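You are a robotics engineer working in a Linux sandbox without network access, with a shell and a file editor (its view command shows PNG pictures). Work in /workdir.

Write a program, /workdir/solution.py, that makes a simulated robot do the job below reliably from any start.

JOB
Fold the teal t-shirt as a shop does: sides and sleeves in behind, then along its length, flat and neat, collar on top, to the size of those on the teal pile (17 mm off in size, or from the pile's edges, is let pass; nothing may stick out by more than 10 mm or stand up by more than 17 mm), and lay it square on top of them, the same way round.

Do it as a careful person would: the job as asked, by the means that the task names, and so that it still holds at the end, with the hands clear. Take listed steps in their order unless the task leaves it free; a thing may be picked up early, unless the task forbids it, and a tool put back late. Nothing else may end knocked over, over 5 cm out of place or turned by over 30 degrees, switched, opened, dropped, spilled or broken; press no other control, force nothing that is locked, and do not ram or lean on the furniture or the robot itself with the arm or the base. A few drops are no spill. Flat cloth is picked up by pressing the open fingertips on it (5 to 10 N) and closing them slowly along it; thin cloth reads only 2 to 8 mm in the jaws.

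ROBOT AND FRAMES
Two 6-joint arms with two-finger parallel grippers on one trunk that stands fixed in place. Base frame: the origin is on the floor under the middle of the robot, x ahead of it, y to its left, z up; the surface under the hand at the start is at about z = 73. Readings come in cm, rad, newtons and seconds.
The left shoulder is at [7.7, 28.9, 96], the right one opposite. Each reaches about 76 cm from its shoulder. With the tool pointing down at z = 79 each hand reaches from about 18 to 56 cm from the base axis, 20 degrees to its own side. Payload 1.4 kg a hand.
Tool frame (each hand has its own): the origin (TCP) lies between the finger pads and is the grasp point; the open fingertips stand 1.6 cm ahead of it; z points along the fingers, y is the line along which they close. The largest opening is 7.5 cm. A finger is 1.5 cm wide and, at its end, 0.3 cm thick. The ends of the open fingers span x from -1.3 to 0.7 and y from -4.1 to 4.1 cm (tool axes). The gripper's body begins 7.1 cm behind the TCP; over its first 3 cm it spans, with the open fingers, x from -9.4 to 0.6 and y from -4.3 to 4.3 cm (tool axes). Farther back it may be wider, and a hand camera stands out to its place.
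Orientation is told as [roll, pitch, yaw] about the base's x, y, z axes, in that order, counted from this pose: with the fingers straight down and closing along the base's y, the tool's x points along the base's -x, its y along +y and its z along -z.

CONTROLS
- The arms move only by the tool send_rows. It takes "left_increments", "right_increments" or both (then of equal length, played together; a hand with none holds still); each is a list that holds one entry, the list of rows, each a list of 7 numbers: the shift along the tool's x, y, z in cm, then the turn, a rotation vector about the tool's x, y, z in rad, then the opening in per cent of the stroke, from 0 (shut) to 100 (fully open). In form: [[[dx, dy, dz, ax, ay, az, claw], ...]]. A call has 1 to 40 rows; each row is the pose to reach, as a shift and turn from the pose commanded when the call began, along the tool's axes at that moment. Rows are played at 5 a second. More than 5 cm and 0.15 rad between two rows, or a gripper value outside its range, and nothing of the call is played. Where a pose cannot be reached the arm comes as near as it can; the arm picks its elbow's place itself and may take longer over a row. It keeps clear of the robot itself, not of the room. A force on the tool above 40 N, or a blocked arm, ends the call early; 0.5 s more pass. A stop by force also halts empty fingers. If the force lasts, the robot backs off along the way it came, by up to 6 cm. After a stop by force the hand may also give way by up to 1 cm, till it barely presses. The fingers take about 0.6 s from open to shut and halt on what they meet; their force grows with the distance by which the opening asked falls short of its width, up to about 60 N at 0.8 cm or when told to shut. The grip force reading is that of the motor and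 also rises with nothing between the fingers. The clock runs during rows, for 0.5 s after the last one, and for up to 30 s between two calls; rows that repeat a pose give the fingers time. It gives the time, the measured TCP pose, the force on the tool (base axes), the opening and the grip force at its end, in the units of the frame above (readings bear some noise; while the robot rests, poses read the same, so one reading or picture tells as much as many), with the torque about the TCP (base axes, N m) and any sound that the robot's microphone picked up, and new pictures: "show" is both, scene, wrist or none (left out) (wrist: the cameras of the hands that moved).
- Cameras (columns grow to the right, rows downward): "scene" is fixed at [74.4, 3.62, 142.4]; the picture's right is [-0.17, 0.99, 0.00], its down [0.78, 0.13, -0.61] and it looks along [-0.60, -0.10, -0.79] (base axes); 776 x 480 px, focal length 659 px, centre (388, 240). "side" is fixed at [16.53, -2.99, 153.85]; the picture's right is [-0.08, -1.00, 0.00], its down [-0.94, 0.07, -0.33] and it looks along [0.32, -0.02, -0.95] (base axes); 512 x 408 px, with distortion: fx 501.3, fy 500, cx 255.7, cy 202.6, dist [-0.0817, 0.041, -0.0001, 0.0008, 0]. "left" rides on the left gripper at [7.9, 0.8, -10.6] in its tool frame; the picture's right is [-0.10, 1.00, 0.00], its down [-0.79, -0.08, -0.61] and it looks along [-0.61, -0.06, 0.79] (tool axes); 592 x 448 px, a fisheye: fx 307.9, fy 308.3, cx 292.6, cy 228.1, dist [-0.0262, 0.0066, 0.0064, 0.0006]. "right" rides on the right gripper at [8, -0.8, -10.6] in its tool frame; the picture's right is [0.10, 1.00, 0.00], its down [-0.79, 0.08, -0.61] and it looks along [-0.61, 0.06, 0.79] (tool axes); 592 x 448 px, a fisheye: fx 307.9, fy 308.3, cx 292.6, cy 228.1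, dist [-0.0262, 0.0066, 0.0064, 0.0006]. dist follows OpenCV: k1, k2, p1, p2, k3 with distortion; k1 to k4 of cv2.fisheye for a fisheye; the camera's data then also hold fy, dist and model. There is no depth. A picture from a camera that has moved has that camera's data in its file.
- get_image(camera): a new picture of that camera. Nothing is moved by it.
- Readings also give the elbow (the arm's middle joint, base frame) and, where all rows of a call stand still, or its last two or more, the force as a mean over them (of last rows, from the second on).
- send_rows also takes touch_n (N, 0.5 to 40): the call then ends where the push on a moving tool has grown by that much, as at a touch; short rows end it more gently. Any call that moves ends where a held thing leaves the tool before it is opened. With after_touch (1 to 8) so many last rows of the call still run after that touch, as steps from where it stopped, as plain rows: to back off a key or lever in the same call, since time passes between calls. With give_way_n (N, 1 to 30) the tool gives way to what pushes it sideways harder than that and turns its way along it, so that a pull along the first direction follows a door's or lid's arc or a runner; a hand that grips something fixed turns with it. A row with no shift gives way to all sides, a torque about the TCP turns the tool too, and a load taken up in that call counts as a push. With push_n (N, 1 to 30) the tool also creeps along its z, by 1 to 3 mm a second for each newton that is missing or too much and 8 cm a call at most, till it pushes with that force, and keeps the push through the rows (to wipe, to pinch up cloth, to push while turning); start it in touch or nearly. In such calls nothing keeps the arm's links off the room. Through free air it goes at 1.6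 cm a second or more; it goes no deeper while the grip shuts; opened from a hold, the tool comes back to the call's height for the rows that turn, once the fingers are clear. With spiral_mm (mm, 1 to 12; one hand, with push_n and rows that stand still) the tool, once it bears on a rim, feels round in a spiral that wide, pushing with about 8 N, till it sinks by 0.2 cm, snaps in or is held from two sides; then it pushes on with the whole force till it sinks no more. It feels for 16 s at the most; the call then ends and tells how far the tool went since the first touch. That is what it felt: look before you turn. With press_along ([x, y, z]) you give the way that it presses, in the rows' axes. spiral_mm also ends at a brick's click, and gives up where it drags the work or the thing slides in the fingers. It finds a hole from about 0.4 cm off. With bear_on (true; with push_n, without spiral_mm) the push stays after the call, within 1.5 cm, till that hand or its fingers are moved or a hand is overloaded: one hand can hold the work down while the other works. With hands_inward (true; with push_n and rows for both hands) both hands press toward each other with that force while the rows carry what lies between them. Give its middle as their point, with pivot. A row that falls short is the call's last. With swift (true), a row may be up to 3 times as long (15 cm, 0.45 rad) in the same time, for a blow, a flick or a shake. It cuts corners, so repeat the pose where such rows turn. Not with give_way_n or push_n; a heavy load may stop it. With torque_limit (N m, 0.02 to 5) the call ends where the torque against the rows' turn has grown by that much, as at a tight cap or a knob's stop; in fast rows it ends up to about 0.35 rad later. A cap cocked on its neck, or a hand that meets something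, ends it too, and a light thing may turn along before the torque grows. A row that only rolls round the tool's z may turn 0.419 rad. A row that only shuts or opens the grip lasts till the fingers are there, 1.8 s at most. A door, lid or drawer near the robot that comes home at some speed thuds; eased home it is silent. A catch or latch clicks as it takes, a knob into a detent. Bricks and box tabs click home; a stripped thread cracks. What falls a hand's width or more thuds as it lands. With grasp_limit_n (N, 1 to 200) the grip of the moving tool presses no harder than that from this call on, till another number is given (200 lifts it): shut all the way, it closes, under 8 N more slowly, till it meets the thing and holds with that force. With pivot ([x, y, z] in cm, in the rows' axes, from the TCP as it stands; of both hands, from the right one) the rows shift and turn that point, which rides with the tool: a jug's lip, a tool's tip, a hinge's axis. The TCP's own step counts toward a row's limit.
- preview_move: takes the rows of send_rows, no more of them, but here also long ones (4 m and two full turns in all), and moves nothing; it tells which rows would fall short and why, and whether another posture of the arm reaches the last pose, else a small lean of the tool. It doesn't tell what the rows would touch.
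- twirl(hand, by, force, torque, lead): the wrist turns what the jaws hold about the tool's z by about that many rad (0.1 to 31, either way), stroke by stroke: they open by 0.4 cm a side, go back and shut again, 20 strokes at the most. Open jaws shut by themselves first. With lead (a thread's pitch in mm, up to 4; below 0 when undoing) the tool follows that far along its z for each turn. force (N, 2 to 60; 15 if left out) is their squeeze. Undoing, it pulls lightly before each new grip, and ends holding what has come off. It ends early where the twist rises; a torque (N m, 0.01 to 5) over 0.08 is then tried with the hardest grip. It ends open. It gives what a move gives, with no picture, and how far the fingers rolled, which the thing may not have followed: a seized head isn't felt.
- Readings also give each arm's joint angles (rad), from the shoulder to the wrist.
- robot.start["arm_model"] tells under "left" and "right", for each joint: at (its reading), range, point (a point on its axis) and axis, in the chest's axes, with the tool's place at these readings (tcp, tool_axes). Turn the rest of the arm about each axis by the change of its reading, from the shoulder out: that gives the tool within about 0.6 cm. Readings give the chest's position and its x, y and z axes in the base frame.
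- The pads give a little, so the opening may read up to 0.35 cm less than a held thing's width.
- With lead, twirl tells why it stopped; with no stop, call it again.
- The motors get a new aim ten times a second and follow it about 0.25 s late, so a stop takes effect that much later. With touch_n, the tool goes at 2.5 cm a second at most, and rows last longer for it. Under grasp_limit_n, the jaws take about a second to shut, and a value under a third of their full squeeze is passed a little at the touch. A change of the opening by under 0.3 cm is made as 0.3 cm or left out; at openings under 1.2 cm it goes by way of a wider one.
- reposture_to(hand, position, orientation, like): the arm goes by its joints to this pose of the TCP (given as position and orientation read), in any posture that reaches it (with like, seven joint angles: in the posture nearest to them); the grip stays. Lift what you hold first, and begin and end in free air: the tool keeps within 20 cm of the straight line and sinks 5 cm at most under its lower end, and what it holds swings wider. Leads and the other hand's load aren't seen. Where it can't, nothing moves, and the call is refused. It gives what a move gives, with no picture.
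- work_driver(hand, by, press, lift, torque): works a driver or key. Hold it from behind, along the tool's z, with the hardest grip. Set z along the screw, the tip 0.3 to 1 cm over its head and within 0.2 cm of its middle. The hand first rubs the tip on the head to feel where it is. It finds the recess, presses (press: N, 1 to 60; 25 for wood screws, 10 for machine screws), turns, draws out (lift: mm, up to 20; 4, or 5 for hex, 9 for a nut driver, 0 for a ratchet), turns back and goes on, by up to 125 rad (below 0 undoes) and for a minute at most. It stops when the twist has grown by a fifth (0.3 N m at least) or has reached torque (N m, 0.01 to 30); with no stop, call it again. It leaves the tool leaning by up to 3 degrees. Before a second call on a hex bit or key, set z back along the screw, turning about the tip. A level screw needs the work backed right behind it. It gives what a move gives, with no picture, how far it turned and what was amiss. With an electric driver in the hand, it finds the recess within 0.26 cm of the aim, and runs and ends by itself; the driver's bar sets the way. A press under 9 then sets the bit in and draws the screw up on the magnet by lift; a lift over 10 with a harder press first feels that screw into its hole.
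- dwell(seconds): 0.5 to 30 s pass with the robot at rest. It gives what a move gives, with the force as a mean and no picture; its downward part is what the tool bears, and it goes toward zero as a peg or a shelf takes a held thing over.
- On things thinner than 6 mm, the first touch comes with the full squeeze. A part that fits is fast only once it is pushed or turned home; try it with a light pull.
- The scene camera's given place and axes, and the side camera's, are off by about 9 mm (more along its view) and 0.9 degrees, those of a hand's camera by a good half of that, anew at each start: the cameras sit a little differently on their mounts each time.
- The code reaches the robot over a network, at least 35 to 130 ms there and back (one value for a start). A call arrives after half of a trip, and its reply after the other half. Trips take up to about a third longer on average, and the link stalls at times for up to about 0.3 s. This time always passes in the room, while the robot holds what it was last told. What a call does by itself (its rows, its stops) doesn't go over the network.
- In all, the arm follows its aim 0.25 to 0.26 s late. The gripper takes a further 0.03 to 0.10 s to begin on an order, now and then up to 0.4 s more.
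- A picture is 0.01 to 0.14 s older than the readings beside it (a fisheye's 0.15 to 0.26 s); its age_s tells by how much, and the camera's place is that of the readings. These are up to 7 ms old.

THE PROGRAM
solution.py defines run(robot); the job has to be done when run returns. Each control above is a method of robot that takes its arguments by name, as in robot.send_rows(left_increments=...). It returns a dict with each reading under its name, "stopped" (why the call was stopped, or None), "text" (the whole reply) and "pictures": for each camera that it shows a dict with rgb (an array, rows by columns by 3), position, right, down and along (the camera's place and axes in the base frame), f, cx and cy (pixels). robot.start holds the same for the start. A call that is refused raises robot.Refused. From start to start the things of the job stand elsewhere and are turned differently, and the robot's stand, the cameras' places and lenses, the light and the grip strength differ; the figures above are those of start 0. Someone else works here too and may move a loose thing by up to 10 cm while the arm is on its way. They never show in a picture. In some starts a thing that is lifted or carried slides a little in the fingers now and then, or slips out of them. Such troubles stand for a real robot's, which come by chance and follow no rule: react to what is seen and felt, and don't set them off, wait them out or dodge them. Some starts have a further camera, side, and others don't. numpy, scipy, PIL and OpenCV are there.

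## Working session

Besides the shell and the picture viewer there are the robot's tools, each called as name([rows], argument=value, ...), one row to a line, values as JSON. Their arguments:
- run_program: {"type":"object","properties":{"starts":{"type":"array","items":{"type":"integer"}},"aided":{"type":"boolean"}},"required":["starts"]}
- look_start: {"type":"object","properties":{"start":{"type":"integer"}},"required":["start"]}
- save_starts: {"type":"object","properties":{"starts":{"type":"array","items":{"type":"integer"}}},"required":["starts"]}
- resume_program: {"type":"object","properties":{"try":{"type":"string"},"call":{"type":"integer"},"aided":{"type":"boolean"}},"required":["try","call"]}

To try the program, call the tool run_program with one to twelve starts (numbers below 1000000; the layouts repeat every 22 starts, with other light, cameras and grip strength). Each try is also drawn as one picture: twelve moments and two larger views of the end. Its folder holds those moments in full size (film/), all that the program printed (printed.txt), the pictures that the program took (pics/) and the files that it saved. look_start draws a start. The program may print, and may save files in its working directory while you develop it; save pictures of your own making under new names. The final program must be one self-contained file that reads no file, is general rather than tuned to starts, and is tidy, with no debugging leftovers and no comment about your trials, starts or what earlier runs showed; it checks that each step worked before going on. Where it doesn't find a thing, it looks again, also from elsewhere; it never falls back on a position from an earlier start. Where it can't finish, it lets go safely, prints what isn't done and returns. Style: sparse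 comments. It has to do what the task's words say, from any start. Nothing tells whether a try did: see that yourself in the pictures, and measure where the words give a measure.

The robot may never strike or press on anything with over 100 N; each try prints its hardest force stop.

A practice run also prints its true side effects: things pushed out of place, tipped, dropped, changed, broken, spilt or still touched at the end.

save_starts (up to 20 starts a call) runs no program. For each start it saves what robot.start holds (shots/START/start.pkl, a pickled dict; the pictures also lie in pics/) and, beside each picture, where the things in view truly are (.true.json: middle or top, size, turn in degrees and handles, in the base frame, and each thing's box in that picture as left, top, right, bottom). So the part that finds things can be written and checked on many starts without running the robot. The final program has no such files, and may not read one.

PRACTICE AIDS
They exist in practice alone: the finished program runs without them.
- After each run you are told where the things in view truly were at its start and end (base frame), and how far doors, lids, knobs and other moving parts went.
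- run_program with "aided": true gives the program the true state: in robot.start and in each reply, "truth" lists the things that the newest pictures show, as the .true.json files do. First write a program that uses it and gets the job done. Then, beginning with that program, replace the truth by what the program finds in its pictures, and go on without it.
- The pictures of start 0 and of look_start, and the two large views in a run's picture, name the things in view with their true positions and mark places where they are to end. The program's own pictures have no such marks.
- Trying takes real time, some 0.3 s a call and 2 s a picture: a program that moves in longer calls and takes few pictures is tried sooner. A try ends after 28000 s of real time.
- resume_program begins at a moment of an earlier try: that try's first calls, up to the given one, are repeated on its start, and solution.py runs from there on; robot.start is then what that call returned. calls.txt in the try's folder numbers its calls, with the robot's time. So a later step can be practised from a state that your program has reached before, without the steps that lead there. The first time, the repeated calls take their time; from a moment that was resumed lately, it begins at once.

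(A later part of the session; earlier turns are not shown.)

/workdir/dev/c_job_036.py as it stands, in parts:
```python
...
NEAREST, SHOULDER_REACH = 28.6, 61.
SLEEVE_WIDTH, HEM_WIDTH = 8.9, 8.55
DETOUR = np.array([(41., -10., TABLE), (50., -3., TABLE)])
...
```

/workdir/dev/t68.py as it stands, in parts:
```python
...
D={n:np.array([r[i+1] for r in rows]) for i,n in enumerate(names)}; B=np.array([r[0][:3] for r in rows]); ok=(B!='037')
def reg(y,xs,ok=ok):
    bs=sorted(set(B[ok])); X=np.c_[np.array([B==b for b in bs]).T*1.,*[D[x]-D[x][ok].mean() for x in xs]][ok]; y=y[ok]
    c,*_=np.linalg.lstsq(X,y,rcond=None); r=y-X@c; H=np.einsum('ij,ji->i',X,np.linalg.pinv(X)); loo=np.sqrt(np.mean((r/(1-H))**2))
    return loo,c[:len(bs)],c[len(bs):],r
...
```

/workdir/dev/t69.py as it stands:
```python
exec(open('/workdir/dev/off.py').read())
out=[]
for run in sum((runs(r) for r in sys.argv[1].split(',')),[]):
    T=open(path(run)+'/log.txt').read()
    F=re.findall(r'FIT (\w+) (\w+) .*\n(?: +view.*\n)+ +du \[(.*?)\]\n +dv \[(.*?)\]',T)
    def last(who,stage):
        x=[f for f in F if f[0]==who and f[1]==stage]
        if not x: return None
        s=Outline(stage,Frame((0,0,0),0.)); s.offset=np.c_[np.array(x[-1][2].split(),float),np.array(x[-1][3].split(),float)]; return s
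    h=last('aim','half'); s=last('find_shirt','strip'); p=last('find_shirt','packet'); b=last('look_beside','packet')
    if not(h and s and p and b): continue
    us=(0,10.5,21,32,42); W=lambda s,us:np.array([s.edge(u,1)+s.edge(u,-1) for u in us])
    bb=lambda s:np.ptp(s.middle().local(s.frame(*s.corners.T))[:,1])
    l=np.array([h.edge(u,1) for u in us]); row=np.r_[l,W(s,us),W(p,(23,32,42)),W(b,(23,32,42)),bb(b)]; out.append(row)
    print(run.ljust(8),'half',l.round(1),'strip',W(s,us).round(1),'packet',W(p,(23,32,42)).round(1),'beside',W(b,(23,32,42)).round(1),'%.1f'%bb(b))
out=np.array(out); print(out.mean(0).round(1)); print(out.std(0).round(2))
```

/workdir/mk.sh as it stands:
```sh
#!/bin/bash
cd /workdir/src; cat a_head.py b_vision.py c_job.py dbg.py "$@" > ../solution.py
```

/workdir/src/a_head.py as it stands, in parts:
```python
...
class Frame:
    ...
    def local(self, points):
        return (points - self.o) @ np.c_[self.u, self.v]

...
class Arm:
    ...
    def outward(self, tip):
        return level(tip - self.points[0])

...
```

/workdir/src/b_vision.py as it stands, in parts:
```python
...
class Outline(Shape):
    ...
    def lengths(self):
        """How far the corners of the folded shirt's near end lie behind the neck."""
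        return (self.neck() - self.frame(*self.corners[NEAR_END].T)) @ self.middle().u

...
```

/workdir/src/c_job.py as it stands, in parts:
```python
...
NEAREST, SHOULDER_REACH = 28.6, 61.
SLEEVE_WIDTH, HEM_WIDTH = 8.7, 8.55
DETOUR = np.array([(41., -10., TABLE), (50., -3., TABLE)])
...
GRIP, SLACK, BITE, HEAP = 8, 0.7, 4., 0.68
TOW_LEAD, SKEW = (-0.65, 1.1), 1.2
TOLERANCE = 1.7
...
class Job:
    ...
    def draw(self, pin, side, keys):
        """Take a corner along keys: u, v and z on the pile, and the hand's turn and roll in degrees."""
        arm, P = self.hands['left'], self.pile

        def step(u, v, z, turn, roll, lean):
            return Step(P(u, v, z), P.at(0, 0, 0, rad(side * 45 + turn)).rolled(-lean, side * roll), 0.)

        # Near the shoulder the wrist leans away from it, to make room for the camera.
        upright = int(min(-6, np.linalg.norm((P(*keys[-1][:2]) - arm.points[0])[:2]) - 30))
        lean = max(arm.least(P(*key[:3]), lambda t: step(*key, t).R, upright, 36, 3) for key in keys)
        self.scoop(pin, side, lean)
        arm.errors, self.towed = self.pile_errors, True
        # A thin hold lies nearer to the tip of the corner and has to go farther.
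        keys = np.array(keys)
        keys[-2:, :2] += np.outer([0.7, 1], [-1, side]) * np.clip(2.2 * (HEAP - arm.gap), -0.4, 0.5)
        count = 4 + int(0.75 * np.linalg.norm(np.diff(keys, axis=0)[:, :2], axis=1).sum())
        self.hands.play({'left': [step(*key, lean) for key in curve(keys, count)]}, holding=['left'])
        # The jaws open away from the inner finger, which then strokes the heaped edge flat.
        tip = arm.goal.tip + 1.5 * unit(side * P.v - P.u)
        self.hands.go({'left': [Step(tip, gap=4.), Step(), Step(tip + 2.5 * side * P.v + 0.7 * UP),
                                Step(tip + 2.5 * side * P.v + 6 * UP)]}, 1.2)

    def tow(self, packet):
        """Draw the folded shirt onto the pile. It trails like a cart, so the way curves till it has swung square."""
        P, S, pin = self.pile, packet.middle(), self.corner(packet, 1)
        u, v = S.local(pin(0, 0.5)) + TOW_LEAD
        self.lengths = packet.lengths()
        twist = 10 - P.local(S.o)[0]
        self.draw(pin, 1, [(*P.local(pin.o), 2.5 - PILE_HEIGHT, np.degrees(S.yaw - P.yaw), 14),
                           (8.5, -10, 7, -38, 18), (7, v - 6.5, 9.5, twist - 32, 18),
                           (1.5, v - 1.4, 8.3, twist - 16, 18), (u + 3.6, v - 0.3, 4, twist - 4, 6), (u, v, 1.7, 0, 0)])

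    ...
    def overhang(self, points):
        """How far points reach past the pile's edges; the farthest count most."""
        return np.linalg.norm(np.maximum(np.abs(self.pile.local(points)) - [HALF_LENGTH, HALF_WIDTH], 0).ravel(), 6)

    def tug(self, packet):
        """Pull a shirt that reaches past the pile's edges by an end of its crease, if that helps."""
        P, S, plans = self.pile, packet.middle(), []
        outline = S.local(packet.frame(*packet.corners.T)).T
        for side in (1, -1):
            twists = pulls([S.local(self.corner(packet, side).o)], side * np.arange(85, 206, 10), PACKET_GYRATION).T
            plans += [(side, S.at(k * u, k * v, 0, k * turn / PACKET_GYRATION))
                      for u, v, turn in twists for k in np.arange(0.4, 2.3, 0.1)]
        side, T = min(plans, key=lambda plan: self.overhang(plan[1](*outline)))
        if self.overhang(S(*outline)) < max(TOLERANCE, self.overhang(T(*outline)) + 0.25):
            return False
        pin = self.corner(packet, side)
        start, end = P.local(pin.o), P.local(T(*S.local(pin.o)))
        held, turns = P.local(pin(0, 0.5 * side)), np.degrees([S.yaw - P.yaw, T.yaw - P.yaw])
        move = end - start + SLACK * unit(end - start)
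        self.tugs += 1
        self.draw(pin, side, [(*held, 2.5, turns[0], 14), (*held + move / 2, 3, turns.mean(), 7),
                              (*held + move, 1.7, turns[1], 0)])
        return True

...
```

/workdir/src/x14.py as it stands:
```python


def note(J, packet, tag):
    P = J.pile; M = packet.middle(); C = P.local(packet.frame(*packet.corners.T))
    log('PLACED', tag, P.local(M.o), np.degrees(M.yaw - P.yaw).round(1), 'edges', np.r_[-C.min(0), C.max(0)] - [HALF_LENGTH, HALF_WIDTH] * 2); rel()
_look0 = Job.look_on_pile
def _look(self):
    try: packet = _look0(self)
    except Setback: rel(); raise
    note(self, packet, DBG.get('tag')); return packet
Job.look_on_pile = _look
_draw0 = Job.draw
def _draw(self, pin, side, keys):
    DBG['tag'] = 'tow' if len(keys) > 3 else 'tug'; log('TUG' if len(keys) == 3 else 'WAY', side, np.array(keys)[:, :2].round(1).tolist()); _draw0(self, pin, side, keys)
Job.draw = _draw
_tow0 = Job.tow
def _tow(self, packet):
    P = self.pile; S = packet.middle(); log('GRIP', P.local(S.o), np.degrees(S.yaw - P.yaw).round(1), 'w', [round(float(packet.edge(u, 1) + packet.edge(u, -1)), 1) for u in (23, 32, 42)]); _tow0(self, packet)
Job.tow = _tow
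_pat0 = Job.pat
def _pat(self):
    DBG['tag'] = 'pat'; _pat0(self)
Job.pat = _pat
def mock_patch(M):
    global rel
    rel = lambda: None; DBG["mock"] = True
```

```bash
cd /workdir; cat >> dev/t68.py <<'EOF'
print('-----')
D['su']=D['tu']-D['pu']; D['sv']=D['tv']-D['pv']
for tn,y,cand in (('com u',D['mu']-0.06*D['yaw'],'bear lean gap gap2 pu su eu'),('neck u',D['nu']-0.07*D['yaw'],'bear lean gap gap2 pu su eu'),('corner u-tip',D['cu']-D['tu'],'bear lean gap gap2 pu su eu'),('corner v-tip',D['cv']-D['tv'],'bear lean gap gap2 pv sv ev'),('com v',D['mv']-0.1*D['yaw'],'bear lean gap gap2 pv sv ev'),('su',D['su'],'bear lean gap'),('sv',D['sv'],'bear lean gap')):
    for k in range(0,4):
        best=sorted(((reg(y,xs)[0],xs) for xs in itertools.combinations(cand.split(),k)))[:3]
        for l,xs in best: print(tn,'%.2f'%l,xs,reg(y,xs)[1],reg(y,xs)[2])
    print()
EOF
python3 dev/t68.py | sed -n '/-----/,$p'; sed -n '/def tow/,/def look_on/p' dev/c_job_041.py; grep -n "TOW_LEAD =" dev/c_job_041.py
```

```text
-----
com u 0.93 () [-1.086 -0.806 -0.835 -1.377] []
com u 0.50 ('bear',) [-1.06  -0.799 -0.938 -1.307] [0.036]
com u 0.64 ('su',) [-1.039 -0.864 -0.775 -1.426] [1.395]
com u 0.76 ('gap',) [-1.058 -0.706 -0.84  -1.5  ] [5.015]
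com u 0.38 ('bear', 'pu') [-1.15  -1.105 -0.998 -0.851] [0.035 0.663]
com u 0.46 ('bear', 'su') [-1.047 -0.824 -0.889 -1.344] [0.027 0.564]
com u 0.48 ('bear', 'gap') [-1.054 -0.768 -0.927 -1.355] [0.031 1.62 ]
com u 0.34 ('bear', 'pu', 'su') [-1.135 -1.114 -0.952 -0.903] [0.027 0.635 0.495]
com u 0.37 ('bear', 'gap', 'pu') [-1.142 -1.068 -0.987 -0.907] [0.032 1.227 0.636]
com u 0.37 ('bear', 'lean', 'pu') [-1.12  -1.092 -1.003 -0.889] [0.033 0.006 0.659]

neck u 0.76 () [10.58  10.837 10.676 10.188] []
neck u 0.53 ('bear',) [10.599 10.842 10.603 10.238] [0.025]
neck u 0.67 ('su',) [10.606 10.805 10.709 10.161] [0.778]
neck u 0.67 ('gap',) [10.599 10.903 10.672 10.107] [3.337]
neck u 0.54 ('bear', 'gap2') [10.606 10.889 10.578 10.208] [0.024 0.881]
neck u 0.54 ('bear', 'eu') [10.614 10.837 10.593 10.237] [ 0.027 -0.179]
neck u 0.54 ('bear', 'gap') [10.602 10.858 10.609 10.212] [0.023 0.85 ]
neck u 0.54 ('bear', 'gap2', 'eu') [10.622 10.885 10.567 10.207] [ 0.025  0.887 -0.18 ]
neck u 0.54 ('bear', 'gap', 'eu') [10.62  10.855 10.598 10.208] [ 0.024  0.961 -0.211]
neck u 0.55 ('bear', 'lean', 'eu') [10.595 10.818 10.588 10.279] [ 0.031 -0.008 -0.393]

corner u-tip 0.56 () [-1.982 -2.028 -1.665 -2.186] []
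corner u-tip 0.46 ('bear',) [-1.971 -2.026 -1.708 -2.156] [0.015]
corner u-tip 0.54 ('eu',) [-2.008 -2.019 -1.654 -2.178] [0.328]
corner u-tip 0.56 ('lean',) [-1.949 -2.016 -1.677 -2.218] [0.007]
corner u-tip 0.43 ('bear', 'su') [-1.984 -2.    -1.759 -2.118] [ 0.024 -0.58 ]
corner u-tip 0.45 ('bear', 'gap2') [-1.985 -2.114 -1.661 -2.101] [ 0.018 -1.654]
corner u-tip 0.46 ('bear', 'gap') [-1.976 -2.052 -1.718 -2.115] [ 0.019 -1.373]
corner u-tip 0.43 ('bear', 'pu', 'su') [-1.967 -1.946 -1.747 -2.2  ] [ 0.024 -0.118 -0.568]
corner u-tip 0.43 ('bear', 'su', 'eu') [-1.983 -2.    -1.759 -2.118] [ 0.024 -0.58  -0.007]
corner u-tip 0.44 ('bear', 'lean', 'su') [-1.984 -2.    -1.759 -2.118] [ 0.024  0.    -0.581]

corner v-tip 0.51 () [1.541 1.481 1.654 1.489] []
corner v-tip 0.45 ('pv',) [1.565 1.727 1.583 1.29 ] [-0.762]
corner v-tip 0.50 ('gap',) [1.551 1.514 1.653 1.448] [1.673]
corner v-tip 0.50 ('gap2',) [1.557 1.569 1.6   1.439] [1.629]
corner v-tip 0.46 ('gap2', 'pv') [1.569 1.739 1.567 1.29 ] [ 0.689 -0.683]
corner v-tip 0.46 ('lean', 'pv') [1.568 1.727 1.582 1.288] [ 0.001 -0.757]
corner v-tip 0.46 ('pv', 'sv') [1.565 1.72  1.579 1.302] [-0.721 -0.213]
corner v-tip 0.47 ('lean', 'gap2', 'pv') [1.569 1.739 1.567 1.29 ] [-0.     0.689 -0.683]
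corner v-tip 0.47 ('lean', 'pv', 'sv') [1.559 1.72  1.58  1.307] [-0.001 -0.726 -0.229]
corner v-tip 0.47 ('lean', 'gap', 'pv') [1.562 1.712 1.594 1.298] [-0.001  1.09  -0.655]

com v 0.48 () [-0.368  0.102 -0.001  0.396] []
com v 0.42 ('sv',) [-0.37   0.082  0.026  0.392] [0.704]
com v 0.42 ('bear',) [-0.376  0.1    0.033  0.373] [-0.012]
com v 0.46 ('gap',) [-0.376  0.071  0.001  0.435] [-1.572]
com v 0.39 ('pv', 'sv') [-0.355  0.239 -0.018  0.263] [-0.493  0.782]
com v 0.40 ('bear', 'pv') [-0.364  0.223 -0.002  0.273] [-0.012 -0.383]
com v 0.41 ('gap', 'sv') [-0.36   0.108  0.044  0.337] [2.106 1.263]
com v 0.39 ('lean', 'pv', 'sv') [-0.375  0.239 -0.013  0.28 ] [-0.004 -0.51   0.722]
com v 0.39 ('bear', 'pv', 'sv') [-0.358  0.236 -0.011  0.262] [-0.004 -0.469  0.583]
com v 0.39 ('gap2', 'pv', 'sv') [-0.35   0.256 -0.031  0.255] [ 0.704 -0.439  0.918]

su 0.49 () [0.376 0.452 0.367 0.445] []
su 0.34 ('gap',) [0.395 0.516 0.364 0.366] [3.26]
su 0.37 ('bear',) [0.388 0.454 0.323 0.475] [0.016]
su 0.42 ('lean',) [0.461 0.482 0.335 0.362] [0.018]
su 0.30 ('lean', 'gap') [0.448 0.528 0.343 0.322] [0.012 2.816]
su 0.31 ('bear', 'gap') [0.396 0.498 0.339 0.407] [0.009 2.287]
su 0.36 ('bear', 'lean') [0.428 0.469 0.315 0.429] [0.013 0.009]
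su 0.29 ('bear', 'lean', 'gap') [0.434 0.512 0.332 0.363] [0.006 0.008 2.261]

sv 0.37 () [-0.542 -0.517 -0.583 -0.539] []
sv 0.18 ('gap',) [-0.558 -0.575 -0.58  -0.468] [-2.913]
sv 0.23 ('bear',) [-0.552 -0.52  -0.544 -0.566] [-0.014]
sv 0.36 ('lean',) [-0.584 -0.533 -0.567 -0.497] [-0.009]
sv 0.12 ('bear', 'gap') [-0.559 -0.56  -0.559 -0.503] [-0.008 -2.097]
sv 0.19 ('lean', 'gap') [-0.571 -0.578 -0.575 -0.457] [-0.003 -2.805]
sv 0.24 ('bear', 'lean') [-0.547 -0.518 -0.545 -0.571] [-0.014  0.001]
sv 0.12 ('bear', 'lean', 'gap') [-0.553 -0.558 -0.56  -0.51 ] [-0.008  0.001 -2.101]

    def tow(self, packet):
        """Draw the folded shirt onto the pile. It trails like a cart, so the way curves till it has swung square."""
        P, S, pin = self.pile, packet.middle(), self.corner(packet, 1)
        u, v = S.local(pin(0, 0.5)) + TOW_LEAD
        self.lengths = packet.lengths()
        self.draw(pin, 1, [(*P.local(pin.o), 2.5 - PILE_HEIGHT, np.degrees(S.yaw - P.yaw), 14),
                           (8, -9, 4, -41, 18), (6, v - 6.25, 6, -37, 18), (0.75, v - 1.55, 5.5, -22, 18),
                           (u + 3.5, v - 0.35, 3.4, -8, 6), (u, v, 1.7, 0, 0)])

    def look_on_pile(self):
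8:TOW_LEAD = (-0.2, 1.2)
```

```bash
cd /workdir; cat >> dev/t68.py <<'EOF'
print('=====')
h=np.clip(2.2*(0.68-D['gap']),-0.4,0.5); D['sin']=np.sin(np.radians(D['bear']))
for tn,y in (('com u',D['mu']+h),('neck u',D['nu']+h),('corner u',D['cu']+h),('corner v',D['cv']-h),('com v',D['mv']-h),('neck v',D['nv']-h)):
    for xs in (('sin','yaw'),('sin','yaw','gap')):
        l,b,c,r=reg(y,xs); print(tn,xs,'%.2f'%l,(b-c[0]*D['sin'][ok].mean()-c[1]*D['yaw'][ok].mean()),c)
EOF
python3 dev/t68.py | sed -n '/=====/,$p'; grep -n "HEAP" dev/c_job_038.py dev/c_job_039.py dev/c_job_041.py; grep -n "TOW_LEAD =" dev/c_job_03[89].py
```

```text
=====
com u ('sin', 'yaw') 0.48 [-1.641 -1.345 -1.512 -1.994] [2.001 0.068]
com u ('sin', 'yaw', 'gap') 0.49 [-1.652 -1.359 -1.523 -2.   ] [ 2.04   0.069 -0.208]
neck u ('sin', 'yaw') 0.54 [10.202 10.476 10.207  9.742] [1.319 0.075]
neck u ('sin', 'yaw', 'gap') 0.54 [10.145 10.406 10.149  9.713] [ 1.514  0.077 -1.043]
corner u ('sin', 'yaw') 0.62 [-11.045 -10.748 -10.933 -11.812] [ 1.552 -0.042]
corner u ('sin', 'yaw', 'gap') 0.63 [-11.054 -10.76  -10.942 -11.817] [ 1.585 -0.041 -0.176]
corner v ('sin', 'yaw') 0.47 [8.789 8.965 8.748 8.737] [-0.572 -0.042]
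corner v ('sin', 'yaw', 'gap') 0.48 [8.828 9.013 8.788 8.758] [-0.706 -0.044  0.722]
com v ('sin', 'yaw') 0.44 [-0.202  0.223  0.198  0.722] [-0.476  0.082]
com v ('sin', 'yaw', 'gap') 0.42 [-0.119  0.327  0.283  0.765] [-0.764  0.079  1.544]
neck v ('sin', 'yaw') 0.91 [-0.105  0.018 -0.051  0.864] [-0.538  0.216]
neck v ('sin', 'yaw', 'gap') 0.90 [0.019 0.172 0.075 0.929] [-0.963  0.211  2.278]
dev/c_job_038.py:7:GRIP, SLACK, BITE, HEAP = 8, 0.7, 4., 0.68
dev/c_job_038.py:356:        keys[-2:, :2] += np.outer([0.7, 1], [-1, side]) * np.clip(2.2 * (HEAP - arm.gap), -0.4, 0.5)
dev/c_job_039.py:7:GRIP, SLACK, BITE, HEAP = 8, 0.7, 4., 0.68
dev/c_job_039.py:356:        keys[-2:, :2] += np.outer([0.7, 1], [-1, side]) * np.clip(2.2 * (HEAP - arm.gap), -0.4, 0.5)
dev/c_job_041.py:7:GRIP, SLACK, BITE, HEAP = 8, 0.7, 4., 0.68
dev/c_job_041.py:357:        keys[-2:, :2] += np.outer([0.7, 1], [-1, side]) * np.clip(2.2 * (HEAP - arm.gap), -0.4, 0.5)
dev/c_job_038.py:8:TOW_LEAD = (0., 1.)
dev/c_job_039.py:8:TOW_LEAD = (0., 1.35)
```

```bash
cd /workdir; cp src/a_head.py dev/a_head_049.py; cp src/b_vision.py dev/b_vision_049.py; cp src/c_job.py dev/c_job_049.py
python3 - <<'EOF'
p='/workdir/src/c_job.py'; s=open(p).read()
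def rep(a,b):
    global s
    assert s.count(a)==1,a
    s=s.replace(a,b)
rep("SLEEVE_WIDTH, HEM_WIDTH = 8.7, 8.55","SLEEVE_WIDTH, HEM_WIDTH = 8.9, 8.55")
rep("GRIP, SLACK, BITE, HEAP = 8, 0.7, 4., 0.68\nTOW_LEAD, SKEW = (-0.65, 1.1), 1.2","GRIP, SLACK, BITE, SKEW = 8, 0.7, 4., 1.2\nTOW_LEAD, CROSS_LEAD = np.array([(0.15, 0.55), (-1.65, 0.5)])")
rep("""        # A thin hold lies nearer to the tip of the corner and has to go farther.
        keys = np.array(keys)
        keys[-2:, :2] += np.outer([0.7, 1], [-1, side]) * np.clip(2.2 * (HEAP - arm.gap), -0.4, 0.5)
""","")
rep("""        u, v = S.local(pin(0, 0.5)) + TOW_LEAD
        self.lengths = packet.lengths()
        twist = 10 - P.local(S.o)[0]
""","""        # A pull across the arm falls shorter than one along it.
        u, v = S.local(pin(0, 0.5)) + TOW_LEAD + CROSS_LEAD * (self.hands['left'].outward(P.o) @ P.v)
        self.lengths = packet.lengths()
""")
rep("""                           (8.5, -10, 7, -38, 18), (7, v - 6.5, 9.5, twist - 32, 18),
                           (1.5, v - 1.4, 8.3, twist - 16, 18), (u + 3.6, v - 0.3, 4, twist - 4, 6), (u, v, 1.7, 0, 0)])""",
"""                           (8.5, -10, 7, -39, 18), (7, v - 6.5, 9.5, -39, 18), (1.5, v - 1.4, 8.3, -24, 18),
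                           (u + 3.6, v - 0.3, 4, -10, 6), (u, v, 1.7, 0, 0)])""")
rep("""        if self.overhang(S(*outline)) < max(TOLERANCE, self.overhang(T(*outline)) + 0.25):""",
"""        if self.overhang(S(*outline)) < max(TOLERANCE - 0.3 * (not self.tugs), self.overhang(T(*outline)) + 0.25):""")
open(p,'w').write(s)
EOF
./mk.sh x14.py; grep -n "class V" -A6 dev/mock2.py
```

```text
34:    class V:
35-        def __init__(s,p,arm): s.arm=arm; s.agreement=1; s.moved=np.zeros(6)
36-    S.View=V; S.Outline.juts=lambda *a:False; S.Shape.fit=lambda s,*a:s; S.misfit=lambda *a:0; S.Arm.adopt=lambda *a:None; S.pickle=type('p',(),dict(dump=lambda *a:None))
37-    S.find_shirt=lambda *a:S.Outline(M.stage,M.F); S.find_print=lambda v,near,r,t:near.at(0.5,[-1.5,1.5][n%2],0,0.02) if r==14 else M.P; S.lifted_whole=lambda *a:True
38-    slid=S.Frame.slid
39-    def wrap(name,after):
40-        f=getattr(S.Job,name)
```

```bash
cd /workdir; sed -i 's/s.arm=arm; s.agreement=1; s.moved=np.zeros(6)/s.arm=arm; s.agreement=1; s.moved=np.zeros(6); s.teal=None; s.on=lambda *a: np.zeros(1)/' dev/mock2.py; timeout 300 python3 dev/mock2.py q 4 9 17 2>&1 | tail -12
```

```text
#16 pinch t=41.4 gap 2.1 at 0/10 stand 0.7 elbow 35
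#43 slide t=104.4 gap 13.8 at 11/17 stand 12.6 elbow 29
#44 slide t=108.4 gap 17.8 at 0/17 stand 15.7 elbow 31
GRIP [ 10.45 -27.51] -30.7 w [18.9, 18.9, 18.9]
WAY 1 [[6.4, -17.4], [8.5, -10.0], [7.0, 1.4], [1.5, 6.5], [-6.6, 7.6], [-10.2, 7.9]]
PLACED tow [0.5 1.5] 1.1 edges [-0.31 -1.27  0.6   1.68]
TUG -1 [[-8.3, -5.7], [-9.2, -6.2], [-10.1, -6.8]]
PLACED tug [0.5 1.5] 1.1 edges [-0.31 -1.27  0.6   1.68]
TUG -1 [[-8.3, -5.7], [-9.2, -6.2], [-10.1, -6.8]]
PLACED tug [0.5 1.5] 1.1 edges [-0.31 -1.27  0.6   1.68]
TUG -1 [[-8.3, -5.7], [-9.2, -6.2], [-10.1, -6.8]]
PLACED pat [0.5 1.5] 1.1 edges [-0.31 -1.27  0.6   1.68]
```

run_program(starts=[353,354,356,357,360,361,364,366,368,369,371,373], aided=true)

```text
start 353: the program ran to its end; ended at 209 s after 74 calls; force stops 0; side effects: none; picture: runs/050_start353/film.png
truly, at the start (base frame, cm): teal t-shirt middle [52.8, -10.3, 73.2], its own corners (two of the hem, then the upper outer ends) [[25.7, -19.2, 73.2], [35.7, 12.6, 73.2], [71.3, 10.3, 73.3], [56.1, -37.8, 73.3]], the middle of its top edge [72.1, -16.4, 73.2], 100% lying open; folded teal t-shirt middle [47.7, 38.8, 76.1], turned -85.0 degrees; folded teal t-shirt middle [49.0, 38.4, 74.0], turned -88.0 degrees
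truly, at the end (base frame, cm): teal t-shirt middle [46.2, 39.1, 78.4], its own corners (two of the hem, then the upper outer ends) [[53.9, 40.7, 78.2], [54.3, 38.7, 78.2], [48.1, 42.6, 78.5], [45.6, 37.8, 77.7]], the middle of its top edge [58.4, 40.0, 77.3], 29% lying open; folded teal t-shirt middle [47.7, 38.9, 76.1], turned -85.0 degrees; folded teal t-shirt middle [49.0, 38.4, 74.0], turned -88.0 degrees
The shirt is folded and lies on the pile.

start 354: the program ran to its end; ended at 200 s after 71 calls; force stops 0; side effects: none; picture: runs/050_start354/film.png
truly, at the start (base frame, cm): teal t-shirt middle [49.4, -9.8, 73.2], its own corners (two of the hem, then the upper outer ends) [[32.5, -32.8, 73.2], [22.2, -1.2, 73.2], [52.4, 17.7, 73.3], [68.1, -30.2, 73.3]], the middle of its top edge [68.7, -3.5, 73.2], 100% lying open; folded teal t-shirt middle [35.9, 41.8, 76.1], turned -90.0 degrees; folded teal t-shirt middle [37.0, 40.9, 74.0], turned -92.0 degrees
truly, at the end (base frame, cm): teal t-shirt middle [34.9, 42.1, 78.4], its own corners (two of the hem, then the upper outer ends) [[43.0, 43.7, 78.4], [43.6, 42.2, 78.6], [38.4, 46.1, 79.3], [33.2, 42.7, 77.9]], the middle of its top edge [46.3, 42.7, 77.3], 28% lying open; folded teal t-shirt middle [35.9, 41.8, 76.1], turned -89.0 degrees; folded teal t-shirt middle [37.0, 40.9, 74.0], turned -92.0 degrees
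The shirt is folded and lies on the pile.

start 356: the program ran to its end; ended at 222 s after 76 calls; force stops 0; side effects: none; picture: runs/050_start356/film.png
truly, at the start (base frame, cm): teal t-shirt middle [43.4, 9.3, 73.2], its own corners (two of the hem, then the upper outer ends) [[17.3, -2.2, 73.2], [24.2, 30.3, 73.2], [59.8, 31.6, 73.3], [49.4, -17.8, 73.3]], the middle of its top edge [63.2, 5.1, 73.2], 100% lying open; folded teal t-shirt middle [40.1, 60.3, 76.1], turned -72.0 degrees; folded teal t-shirt middle [41.4, 60.3, 74.0], turned -75.0 degrees
truly, at the end (base frame, cm): teal t-shirt middle [39.2, 60.2, 78.4], its own corners (two of the hem, then the upper outer ends) [[47.2, 62.6, 78.2], [48.7, 62.1, 78.7], [39.7, 62.8, 78.8], [38.5, 59.8, 77.6]], the middle of its top edge [49.6, 63.3, 77.9], 28% lying open
The shirt is folded and lies on the pile.

start 357: the program ran to its end; ended at 203 s after 71 calls; force stops 0; side effects: none; picture: runs/050_start357/film.png
truly, at the start (base frame, cm): teal t-shirt middle [51.7, 5.4, 73.2], its own corners (two of the hem, then the upper outer ends) [[29.1, -11.9, 73.2], [28.1, 21.4, 73.2], [62.4, 31.0, 73.3], [63.9, -19.5, 73.3]], the middle of its top edge [72.0, 6.0, 73.2], 100% lying open; folded teal t-shirt middle [46.9, 44.9, 76.1], turned -119.0 degrees; folded teal t-shirt middle [47.2, 44.2, 74.0], turned -122.0 degrees
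truly, at the end (base frame, cm): teal t-shirt middle [46.2, 46.7, 78.4], its own corners (two of the hem, then the upper outer ends) [[54.0, 44.3, 78.7], [52.5, 41.7, 78.0], [49.7, 48.0, 78.9], [47.3, 47.7, 77.6]], the middle of its top edge [56.7, 41.9, 77.3], 28% lying open; folded teal t-shirt middle [46.9, 45.0, 76.1], turned -119.0 degrees; folded teal t-shirt middle [47.2, 44.2, 74.0], turned -122.0 degrees
The shirt is folded and lies on the pile.

start 360: the program ran to its end; ended at 222 s after 82 calls; force stops 0; side effects: none; picture: runs/050_start360/film.png
truly, at the start (base frame, cm): teal t-shirt middle [47.6, -15.5, 73.2], its own corners (two of the hem, then the upper outer ends) [[24.6, -32.3, 73.2], [24.3, 1.0, 73.2], [58.9, 9.8, 73.3], [59.3, -40.6, 73.3]], the middle of its top edge [67.9, -15.4, 73.2], 100% lying open; folded teal t-shirt middle [38.9, 30.3, 76.1], turned -83.0 degrees; folded teal t-shirt middle [40.2, 30.1, 74.0], turned -85.0 degrees
truly, at the end (base frame, cm): teal t-shirt middle [37.6, 30.6, 78.4], its own corners (two of the hem, then the upper outer ends) [[45.5, 34.7, 78.4], [46.1, 30.8, 78.1], [38.7, 32.5, 77.7], [34.1, 32.4, 77.7]], the middle of its top edge [49.7, 30.6, 77.3], 28% lying open; folded teal t-shirt middle [39.1, 30.6, 76.1], turned -84.0 degrees; folded teal t-shirt middle [40.2, 30.1, 74.0], turned -86.0 degrees
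The shirt is folded and lies on the pile.

start 361: the program ran to its end; ended at 223 s after 82 calls; force stops 0; side effects: none; picture: runs/050_start361/film.png
truly, at the start (base frame, cm): teal t-shirt middle [47.3, 10.7, 73.2], its own corners (two of the hem, then the upper outer ends) [[24.4, -6.3, 73.2], [23.9, 27.0, 73.2], [58.4, 36.1, 73.3], [59.2, -14.3, 73.3]], the middle of its top edge [67.6, 11.0, 73.2], 100% lying open; folded teal t-shirt middle [30.8, 44.9, 76.1], turned -85.0 degrees; folded teal t-shirt middle [32.2, 44.5, 74.0], turned -88.0 degrees
truly, at the end (base frame, cm): teal t-shirt middle [28.1, 44.8, 78.3], its own corners (two of the hem, then the upper outer ends) [[36.7, 46.0, 78.2], [37.3, 42.7, 78.6], [31.2, 47.1, 78.1], [26.2, 47.8, 78.1]], the middle of its top edge [39.4, 45.0, 77.3], 29% lying open; folded teal t-shirt middle [30.8, 44.9, 76.1], turned -85.0 degrees; folded teal t-shirt middle [32.2, 44.5, 74.0], turned -88.0 degrees
The shirt is folded and lies on the pile.

start 364: the program ran to its end; ended at 249 s after 87 calls; force stops 0; side effects: none; picture: runs/050_start364/film.png
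truly, at the start (base frame, cm): teal t-shirt middle [53.3, 9.3, 73.2], its own corners (two of the hem, then the upper outer ends) [[29.0, -5.6, 73.2], [31.5, 27.6, 73.2], [66.7, 33.6, 73.3], [62.9, -16.8, 73.3]], the middle of its top edge [73.5, 7.7, 73.2], 100% lying open; folded teal t-shirt middle [50.8, 46.6, 76.1], turned -71.0 degrees; folded teal t-shirt middle [52.1, 46.5, 74.0], turned -73.0 degrees
truly, at the end (base frame, cm): teal t-shirt middle [49.0, 46.4, 78.3], its own corners (two of the hem, then the upper outer ends) [[55.9, 50.7, 78.1], [56.0, 47.8, 77.9], [53.1, 50.4, 78.1], [41.9, 52.6, 78.2]], the middle of its top edge [60.8, 50.0, 77.3], 29% lying open; folded teal t-shirt middle [50.8, 46.6, 76.1], turned -71.0 degrees; folded teal t-shirt middle [52.1, 46.5, 74.0], turned -73.0 degrees
The shirt is folded and lies on the pile.

start 366: the program ran to its end; ended at 200 s after 70 calls; force stops 0; side effects: none; picture: runs/050_start366/film.png
truly, at the start (base frame, cm): teal t-shirt middle [50.4, -9.3, 73.2], its own corners (two of the hem, then the upper outer ends) [[32.5, -31.5, 73.2], [23.6, 0.6, 73.2], [54.8, 18.0, 73.3], [68.1, -30.6, 73.3]], the middle of its top edge [69.9, -4.0, 73.2], 100% lying open
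truly, at the end (base frame, cm): teal t-shirt middle [44.8, 39.6, 78.4], its own corners (two of the hem, then the upper outer ends) [[53.2, 40.5, 78.7], [52.6, 37.0, 78.2], [45.9, 39.9, 77.9], [42.3, 41.9, 78.2]], the middle of its top edge [56.8, 39.5, 77.3], 29% lying open; folded teal t-shirt middle [46.2, 39.7, 76.1], turned -97.0 degrees; folded teal t-shirt middle [47.1, 38.2, 74.0], turned -99.0 degrees
The shirt is folded and lies on the pile.

start 368: the program ran to its end; ended at 206 s after 71 calls; force stops 0; side effects: none; picture: runs/050_start368/film.png
truly, at the start (base frame, cm): teal t-shirt middle [44.4, -4.5, 73.2], its own corners (two of the hem, then the upper outer ends) [[22.0, -22.1, 73.2], [20.6, 11.2, 73.2], [54.8, 21.2, 73.3], [56.9, -29.2, 73.3]], the middle of its top edge [64.7, -3.6, 73.2], 100% lying open; folded teal t-shirt middle [34.5, 35.8, 76.1], turned -90.0 degrees; folded teal t-shirt middle [35.6, 34.9, 74.0], turned -93.0 degrees
truly, at the end (base frame, cm): teal t-shirt middle [33.4, 36.7, 78.4], its own corners (two of the hem, then the upper outer ends) [[40.8, 37.9, 78.2], [41.4, 36.5, 78.7], [35.6, 40.5, 78.6], [35.3, 40.0, 78.1]], the middle of its top edge [45.3, 37.1, 77.7], 28% lying open; folded teal t-shirt middle [34.5, 36.0, 76.1], turned -89.0 degrees; folded teal t-shirt middle [35.6, 34.9, 74.0], turned -93.0 degrees
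The shirt is folded and lies on the pile.

start 369: the program ran to its end; ended at 200 s after 72 calls; force stops 0; side effects: none; picture: runs/050_start369/film.png
truly, at the start (base frame, cm): teal t-shirt middle [46.2, 11.1, 73.2], its own corners (two of the hem, then the upper outer ends) [[26.1, -9.1, 73.2], [20.6, 23.7, 73.2], [53.4, 37.9, 73.3], [61.7, -11.9, 73.3]], the middle of its top edge [66.2, 14.4, 73.2], 100% lying open; folded teal t-shirt middle [41.5, 55.5, 76.1], turned -111.0 degrees; folded teal t-shirt middle [42.1, 54.8, 74.0], turned -114.0 degrees
truly, at the end (base frame, cm): teal t-shirt middle [40.8, 56.6, 78.4], its own corners (two of the hem, then the upper outer ends) [[49.8, 55.5, 78.6], [48.9, 54.0, 78.5], [44.3, 57.8, 79.1], [39.3, 57.2, 77.7]], the middle of its top edge [51.8, 53.4, 77.7], 28% lying open; folded teal t-shirt middle [41.5, 55.5, 76.1], turned -111.0 degrees; folded teal t-shirt middle [42.1, 54.8, 74.0], turned -114.0 degrees
The shirt is folded and lies on the pile.

start 371: the program ran to its end; ended at 199 s after 73 calls; force stops 0; side effects: none; picture: runs/050_start371/film.png
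truly, at the start (base frame, cm): teal t-shirt middle [43.3, -3.4, 73.2], its own corners (two of the hem, then the upper outer ends) [[17.4, -15.3, 73.2], [23.7, 17.3, 73.2], [59.4, 19.2, 73.3], [49.8, -30.4, 73.3]], the middle of its top edge [63.2, -7.3, 73.2], 100% lying open; folded teal t-shirt middle [34.0, 49.2, 76.1], turned -59.0 degrees; folded teal t-shirt middle [35.2, 48.7, 74.0], turned -62.0 degrees
truly, at the end (base frame, cm): teal t-shirt middle [33.0, 48.7, 78.4], its own corners (two of the hem, then the upper outer ends) [[40.2, 53.7, 78.0], [42.7, 52.4, 78.3], [32.7, 53.7, 79.4], [30.8, 52.5, 78.1]], the middle of its top edge [42.7, 53.9, 78.1], 27% lying open; folded teal t-shirt middle [33.9, 49.2, 76.1], turned -59.0 degrees; folded teal t-shirt middle [35.2, 48.7, 74.0], turned -62.0 degrees
The shirt is folded and lies on the pile.

start 373: the program ran to its end; ended at 216 s after 71 calls; force stops 0; side effects: none; picture: runs/050_start373/film.png
truly, at the start (base frame, cm): teal t-shirt middle [51.2, -4.0, 73.2], its own corners (two of the hem, then the upper outer ends) [[29.2, -22.1, 73.2], [27.0, 11.2, 73.2], [61.0, 22.0, 73.3], [64.3, -28.4, 73.3]], the middle of its top edge [71.4, -2.7, 73.2], 100% lying open; folded teal t-shirt middle [45.2, 46.9, 76.1], turned -111.0 degrees; folded teal t-shirt middle [45.8, 46.2, 74.0], turned -113.0 degrees
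truly, at the end (base frame, cm): teal t-shirt middle [43.7, 47.5, 78.4], its own corners (two of the hem, then the upper outer ends) [[51.3, 45.7, 78.1], [50.8, 42.6, 78.5], [44.7, 48.1, 78.3], [44.3, 47.3, 77.7]], the middle of its top edge [54.9, 42.9, 77.3], 29% lying open; folded teal t-shirt middle [45.2, 47.2, 76.1], turned -109.0 degrees; folded teal t-shirt middle [45.8, 46.2, 74.0], turned -113.0 degrees
The shirt is folded and lies on the pile.
```

```bash
cd /workdir; python3 dev/t67.py 050; python3 dev/t63.py 050 | tail -2; python3 dev/t69.py 050 | cut -d' ' -f1,8-; for d in runs/050_*; do echo $d; grep -E "^(PLACED|TUG|SETBACK)" $d/log.txt | cut -c1-220; grep REL $d/log.txt | tail -1; done; python3 dev/t37.py 050 -1 >/dev/null
```

```text
run      bear  lean  gap  gap2 | plan u,v | tip u,v | pile err u v yaw | corner | com | neck | yaw yaw0 com0 L0
050_353    6.0  19.2 0.84 0.81  -9.2   7.0  -9.1   6.6   0.2   0.2  -0.8 -11.7   8.3  -1.5   0.4  10.8   0.3   2.5 -31.0   7.6 -26.0  21.6
050_354   20.2   1.3 0.66 0.62  -9.7   7.3  -9.5   6.9   0.3   0.1  -1.4 -11.0   8.3  -1.0   0.3  10.5   0.9   5.0 -26.3  11.4 -26.3  21.3
050_356   23.2  27.4 0.76 0.62  -8.8   6.8  -8.7   6.5  -0.1  -0.1  -0.4 -10.8   8.2  -1.0   0.2  10.1  -0.0   2.4 -30.7   8.9 -25.8  20.0
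050_357   48.9  29.3 0.61 0.77 -10.1   7.1  -9.7   6.4   0.0   0.1   0.0 -11.4   8.9  -1.4   1.1  10.2   2.1   5.7 -28.6   9.5 -25.5  21.1
050_360   -5.1  -3.1 0.65 0.65  -9.2   7.3  -9.2   6.9   0.1  -0.0  -0.1 -11.0   8.1  -0.9   0.3  11.3   0.0   2.1 -29.2   8.0 -25.0  21.9
050_361   24.7  -5.4 0.80 0.70  -9.1   7.0  -8.9   6.4   0.2   0.6  -0.3 -10.7   9.0  -1.7   0.2   9.5  -1.7  -2.0 -32.9  10.1 -27.3  20.2
050_364    0.7  27.0 0.67 0.65  -9.4   7.0  -8.9   6.4  -0.2  -0.3  -0.9 -11.6   8.1  -0.9   0.5  11.4   1.2   2.0 -31.0   4.0 -24.9  21.9
050_366   20.0  20.4 0.64 0.62 -10.0   7.2  -9.8   6.6   0.0  -0.2  -0.8 -11.8   7.6  -1.4  -0.3  10.5   1.2   3.3 -33.8   8.1 -24.8  21.6
050_368   10.1  -6.0 0.65 0.65  -9.7   7.0  -9.7   6.6  -0.0   0.6  -0.3 -12.0   8.1  -1.1   0.9  11.0   1.4   5.3 -28.4   9.2 -26.9  22.1
050_369   57.0  30.6 0.84 0.81 -10.4   6.9  -9.8   6.0   0.5  -0.1  -0.3 -11.7   7.9  -1.0   0.8  10.4   1.6   5.3 -28.3   9.6 -24.9  21.3
050_371    2.8  -1.4 0.54 0.54  -8.9   6.9  -9.1   6.7   0.4   0.3  -0.2 -10.7   8.1  -1.1   0.1   9.9  -0.4   1.6 -32.7   8.8 -26.7  20.1
050_373   43.7  24.7 0.60 0.68 -10.2   6.9  -9.8   6.1   0.1  -0.3  -1.0 -11.8   7.7  -1.6   0.0  10.6  -0.2   1.8 -29.4   7.9 -26.0  21.4
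[-0.19  0.02 -4.24  0.64 -3.98  0.59 -3.43 -0.1  -3.36 -0.09] [0.78 0.49 1.03 0.53 1.2  0.68 1.01 0.66 1.   0.65]
change slide -0.04985022047865229 0.2572677083836671 tow -0.6951757626400571 0.31310388804740685
050_353 9. ] strip [16.1 16.2 16.7 17.  17.2] packet [17.9 18.9 17.8] beside [17.9 19.2 17.9] 19.2
050_354 8.1 8.8] strip [16.2 16.  16.5 17.  17.8] packet [18.  19.4 18.4] beside [18.3 19.2 18.5] 19.2
050_356 8.8] strip [14.9 15.4 16.7 17.3 17.8] packet [17.7 20.  18.2] beside [17.6 19.9 18.2] 19.9
050_357 8.9] strip [16.3 16.9 17.  17.1 17.7] packet [17.6 19.  17.4] beside [17.6 19.1 18.8] 19.1
050_360 8.  8.5] strip [14.4 15.9 16.8 16.8 17.1] packet [18.3 19.2 17.9] beside [18.2 18.3 19. ] 19.0
050_361  8.7] strip [15.9 16.7 16.4 16.6 16.8] packet [17.6 20.2 19.8] beside [17.6 20.  21.6] 21.6
050_364  9. ] strip [16.5 16.5 16.8 16.6 16.3] packet [17.9 18.9 17.5] beside [18.1 18.7 18.1] 18.7
050_366 9.6] strip [16.5 16.6 17.  17.1 17.5] packet [18.1 18.8 18.1] beside [17.9 19.3 18. ] 19.3
050_368 8.4] strip [16.  16.3 16.4 17.  17.3] packet [17.6 18.5 17.5] beside [17.8 18.7 17.9] 18.7
050_369 8.5 9.5] strip [15.7 16.3 16.4 17.  17.7] packet [17.5 19.2 19. ] beside [17.2 18.8 19.4] 19.5
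050_371  8. ] strip [17.2 16.4 16.8 17.2 17.6] packet [17.7 18.6 18.6] beside [18.2 18.2 17.4] 18.8
050_373 8.4 8.4 8.7] strip [15.5 15.9 16.3 16.4 17. ] packet [17.5 19.7 17.5] beside [17.6 19.3 18.1] 19.3
[ 8.5  8.8 15.9 16.3 16.7 16.9 17.3 17.8 19.2 18.2 17.8 19.1 18.6 19.4]
[0.6 0.39 0.23 0.26 0.44 0.24 0.51 0.68 0.32 0.53 1.05 0.76]
runs/050_start353
PLACED tow [ 0.24 -0.08] -0.9 edges [0.29 0.51 0.79 0.12]
PLACED pat [0.23 0.4 ] -0.2 edges [0.54 0.12 0.86 0.63]
REL centre [-1.5, 0.3, 1.2] corners [[8.8, 9.6, 0.0], [-11.8, 8.3, 1.2], [-11.1, -8.0, 0.9], [10.4, -8.3, 0.8]] neck [10.8, 0.2, 0.1] hem [[6.3, 1.3, 1.0], [6.6, -0.8, 1.0]] top 3.0
runs/050_start354
PLACED tow [0.12 0.26] 2.2 edges [0.6  0.04 0.31 0.51]
PLACED pat [0.22 0.41] 2.5 edges [ 0.51 -0.07  0.57  0.68]
REL centre [-1.0, 0.3, 1.2] corners [[8.5, 9.9, 0.7], [-11.0, 8.5, 1.4], [-10.1, -8.6, 0.1], [10.6, -7.3, 2.3]] neck [10.4, 0.7, 0.1] hem [[7.1, 1.8, 1.2], [7.7, 0.3, 1.4]] top 3.2
runs/050_start356
PLACED tow [0.13 0.07] -1.7 edges [0.25 0.46 0.54 0.9 ]
PLACED pat [-0.11  0.23] -1.3 edges [0.46 0.36 0.25 1.13]
REL centre [-0.9, 0.2, 1.2] corners [[8.8, 9.6, 0.7], [-10.1, 9.1, 1.2], [-9.9, -8.7, 1.1], [9.3, -8.8, 2.1]] neck [10.0, -0.1, 0.7] hem [[7.5, -0.0, 1.0], [8.7, -0.9, 1.5]] top 3.3
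runs/050_start357
PLACED tow [-0.11  1.04] 2.8 edges [ 0.68 -0.95  0.63  1.45]
PLACED pat [-0.25  1.11] 1.9 edges [ 0.89 -0.95  0.55  1.39]
REL centre [-1.4, 1.1, 1.2] corners [[-11.4, 8.9, 1.5], [-10.3, -7.9, 2.4], [10.6, -6.7, 0.9], [7.8, 11.1, -0.3]] neck [10.1, 2.0, 0.1] hem [[6.5, 2.8, 1.5], [6.5, -0.2, 0.8]] top 2.9
runs/050_start360
PLACED tow [0.87 0.2 ] 2.2 edges [-0.36  0.09  1.71  1.18]
TUG -1 [[-8.3, -6.4], [-9.2, -6.2], [-10.1, -6.1]]
PLACED tug [ 0.24 -0.12] -1.5 edges [0.17 0.75 0.66 0.16]
PLACED pat [0.44 0.11] -1.5 edges [0.02 0.54 0.94 0.43]
REL centre [-1.5, 0.2, 1.2] corners [[10.1, 7.2, 2.0], [-11.2, 8.7, 1.0], [-10.7, -8.2, 1.3], [9.9, -9.5, 1.3]] neck [10.5, -1.1, 0.1] hem [[6.8, 3.4, 1.2], [7.0, -0.5, 0.9]] top 3.8
runs/050_start361
PLACED tow [-0.21 -0.33] -5.8 edges [0.55 2.09 0.16 0.92]
TUG 1 [[-8.7, 6.5], [-9.6, 6.0], [-10.6, 5.6]]
PLACED tug [-0.91 -0.33] -0.1 edges [ 1.48  1.35 -0.63  0.88]
PLACED pat [-1.13 -0.19] 0.1 edges [ 1.6   1.14 -0.65  1.02]
REL centre [-2.7, 0.1, 1.1] corners [[6.6, 9.4, 0.5], [-12.4, 7.7, 1.0], [-12.5, -8.1, 0.5], [8.1, -9.9, 1.3]] neck [8.6, -0.6, 0.1] hem [[6.0, 0.6, 1.0], [6.3, -2.8, 1.4]] top 3.2
runs/050_start364
PLACED tow [0.67 0.03] 0.8 edges [0.3  0.12 1.72 0.49]
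TUG -1 [[-8.5, -6.2], [-9.3, -6.1], [-10.1, -6.0]]
PLACED tug [0.65 0.13] -0.1 edges [0.27 0.43 1.93 0.56]
TUG -1 [[-8.6, -6.2], [-9.4, -5.7], [-10.2, -5.2]]
PLACED tug [ 0.27 -0.  ] -4.1 edges [0.71 1.4  1.28 0.34]
PLACED pat [0.26 0.21] -4.0 edges [0.79 1.17 1.31 0.46]
REL centre [-1.8, 0.4, 1.1] corners [[10.4, 7.4, 0.7], [-11.6, 9.0, 1.4], [-11.7, -7.0, 1.2], [9.3, -10.2, 1.0]] neck [10.6, -0.0, 0.1] hem [[6.2, 2.2, 0.9], [5.3, -0.6, 0.7]] top 3.5
runs/050_start366
PLACED tow [-0.13 -0.53] -0.6 edges [ 0.73  1.    0.38 -0.16]
PLACED pat [-0.03 -0.23] -0.2 edges [0.74 0.79 0.62 0.21]
REL centre [-1.4, -0.3, 1.2] corners [[-11.8, 7.7, 0.7], [-10.7, -9.0, 1.3], [10.4, -8.6, 1.1], [9.1, 8.9, 0.3]] neck [10.5, 1.1, 0.1] hem [[6.9, 1.6, 1.5], [6.7, -1.9, 1.0]] top 3.3
runs/050_start368
PLACED tow [0.29 0.9 ] 3.4 edges [ 0.72 -0.71  0.94  1.26]
PLACED pat [0.22 0.89] 3.4 edges [ 0.83 -0.59  0.88  1.35]
REL centre [-1.1, 0.7, 1.2] corners [[9.3, 10.2, 0.7], [-12.0, 8.1, 1.5], [-10.6, -8.1, 0.4], [11.0, -7.6, 0.7]] neck [10.8, 0.9, 0.5] hem [[6.3, 1.8, 1.0], [6.9, 0.4, 1.5]] top 3.1
runs/050_start369
PLACED tow [0.05 0.69] 0.6 edges [ 0.36 -0.34  0.94  1.08]
PLACED pat [-0.06  0.71] 0.8 edges [ 0.42 -0.44  0.81  1.13]
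REL centre [-1.0, 0.8, 1.2] corners [[-11.7, 8.1, 1.2], [-10.1, -7.7, 2.3], [10.5, -7.8, 1.1], [8.6, 10.2, 0.6]] neck [10.4, 1.7, 0.5] hem [[7.7, 3.0, 1.4], [7.4, 1.3, 1.3]] top 3.2
runs/050_start371
PLACED tow [ 0.24 -0.07] 0.5 edges [-0.14  0.19  0.54  0.11]
PLACED pat [0.28 0.09] 0.1 edges [-0.01  0.03  0.68  0.2 ]
REL centre [-1.0, 0.0, 1.2] corners [[8.1, 8.9, 1.3], [-10.8, 8.2, 1.1], [-10.5, -8.9, 1.0], [9.6, -9.1, 1.5]] neck [10.0, -0.5, 0.9] hem [[7.7, 0.6, 0.8], [9.2, -1.8, 1.1]] top 3.1
runs/050_start373
PLACED tow [0.   0.03] -0.8 edges [0.56 0.28 0.56 0.66]
PLACED pat [-0.09  0.14] -1.0 edges [0.72 0.26 0.57 0.79]
REL centre [-1.5, -0.2, 1.2] corners [[-11.5, 7.9, 1.3], [-11.6, -8.1, 0.7], [10.0, -9.8, 1.1], [9.4, 8.4, 0.3]] neck [10.6, -0.9, 0.1] hem [[6.3, 0.6, 0.9], [6.8, -2.5, 1.3]] top 3.0
```

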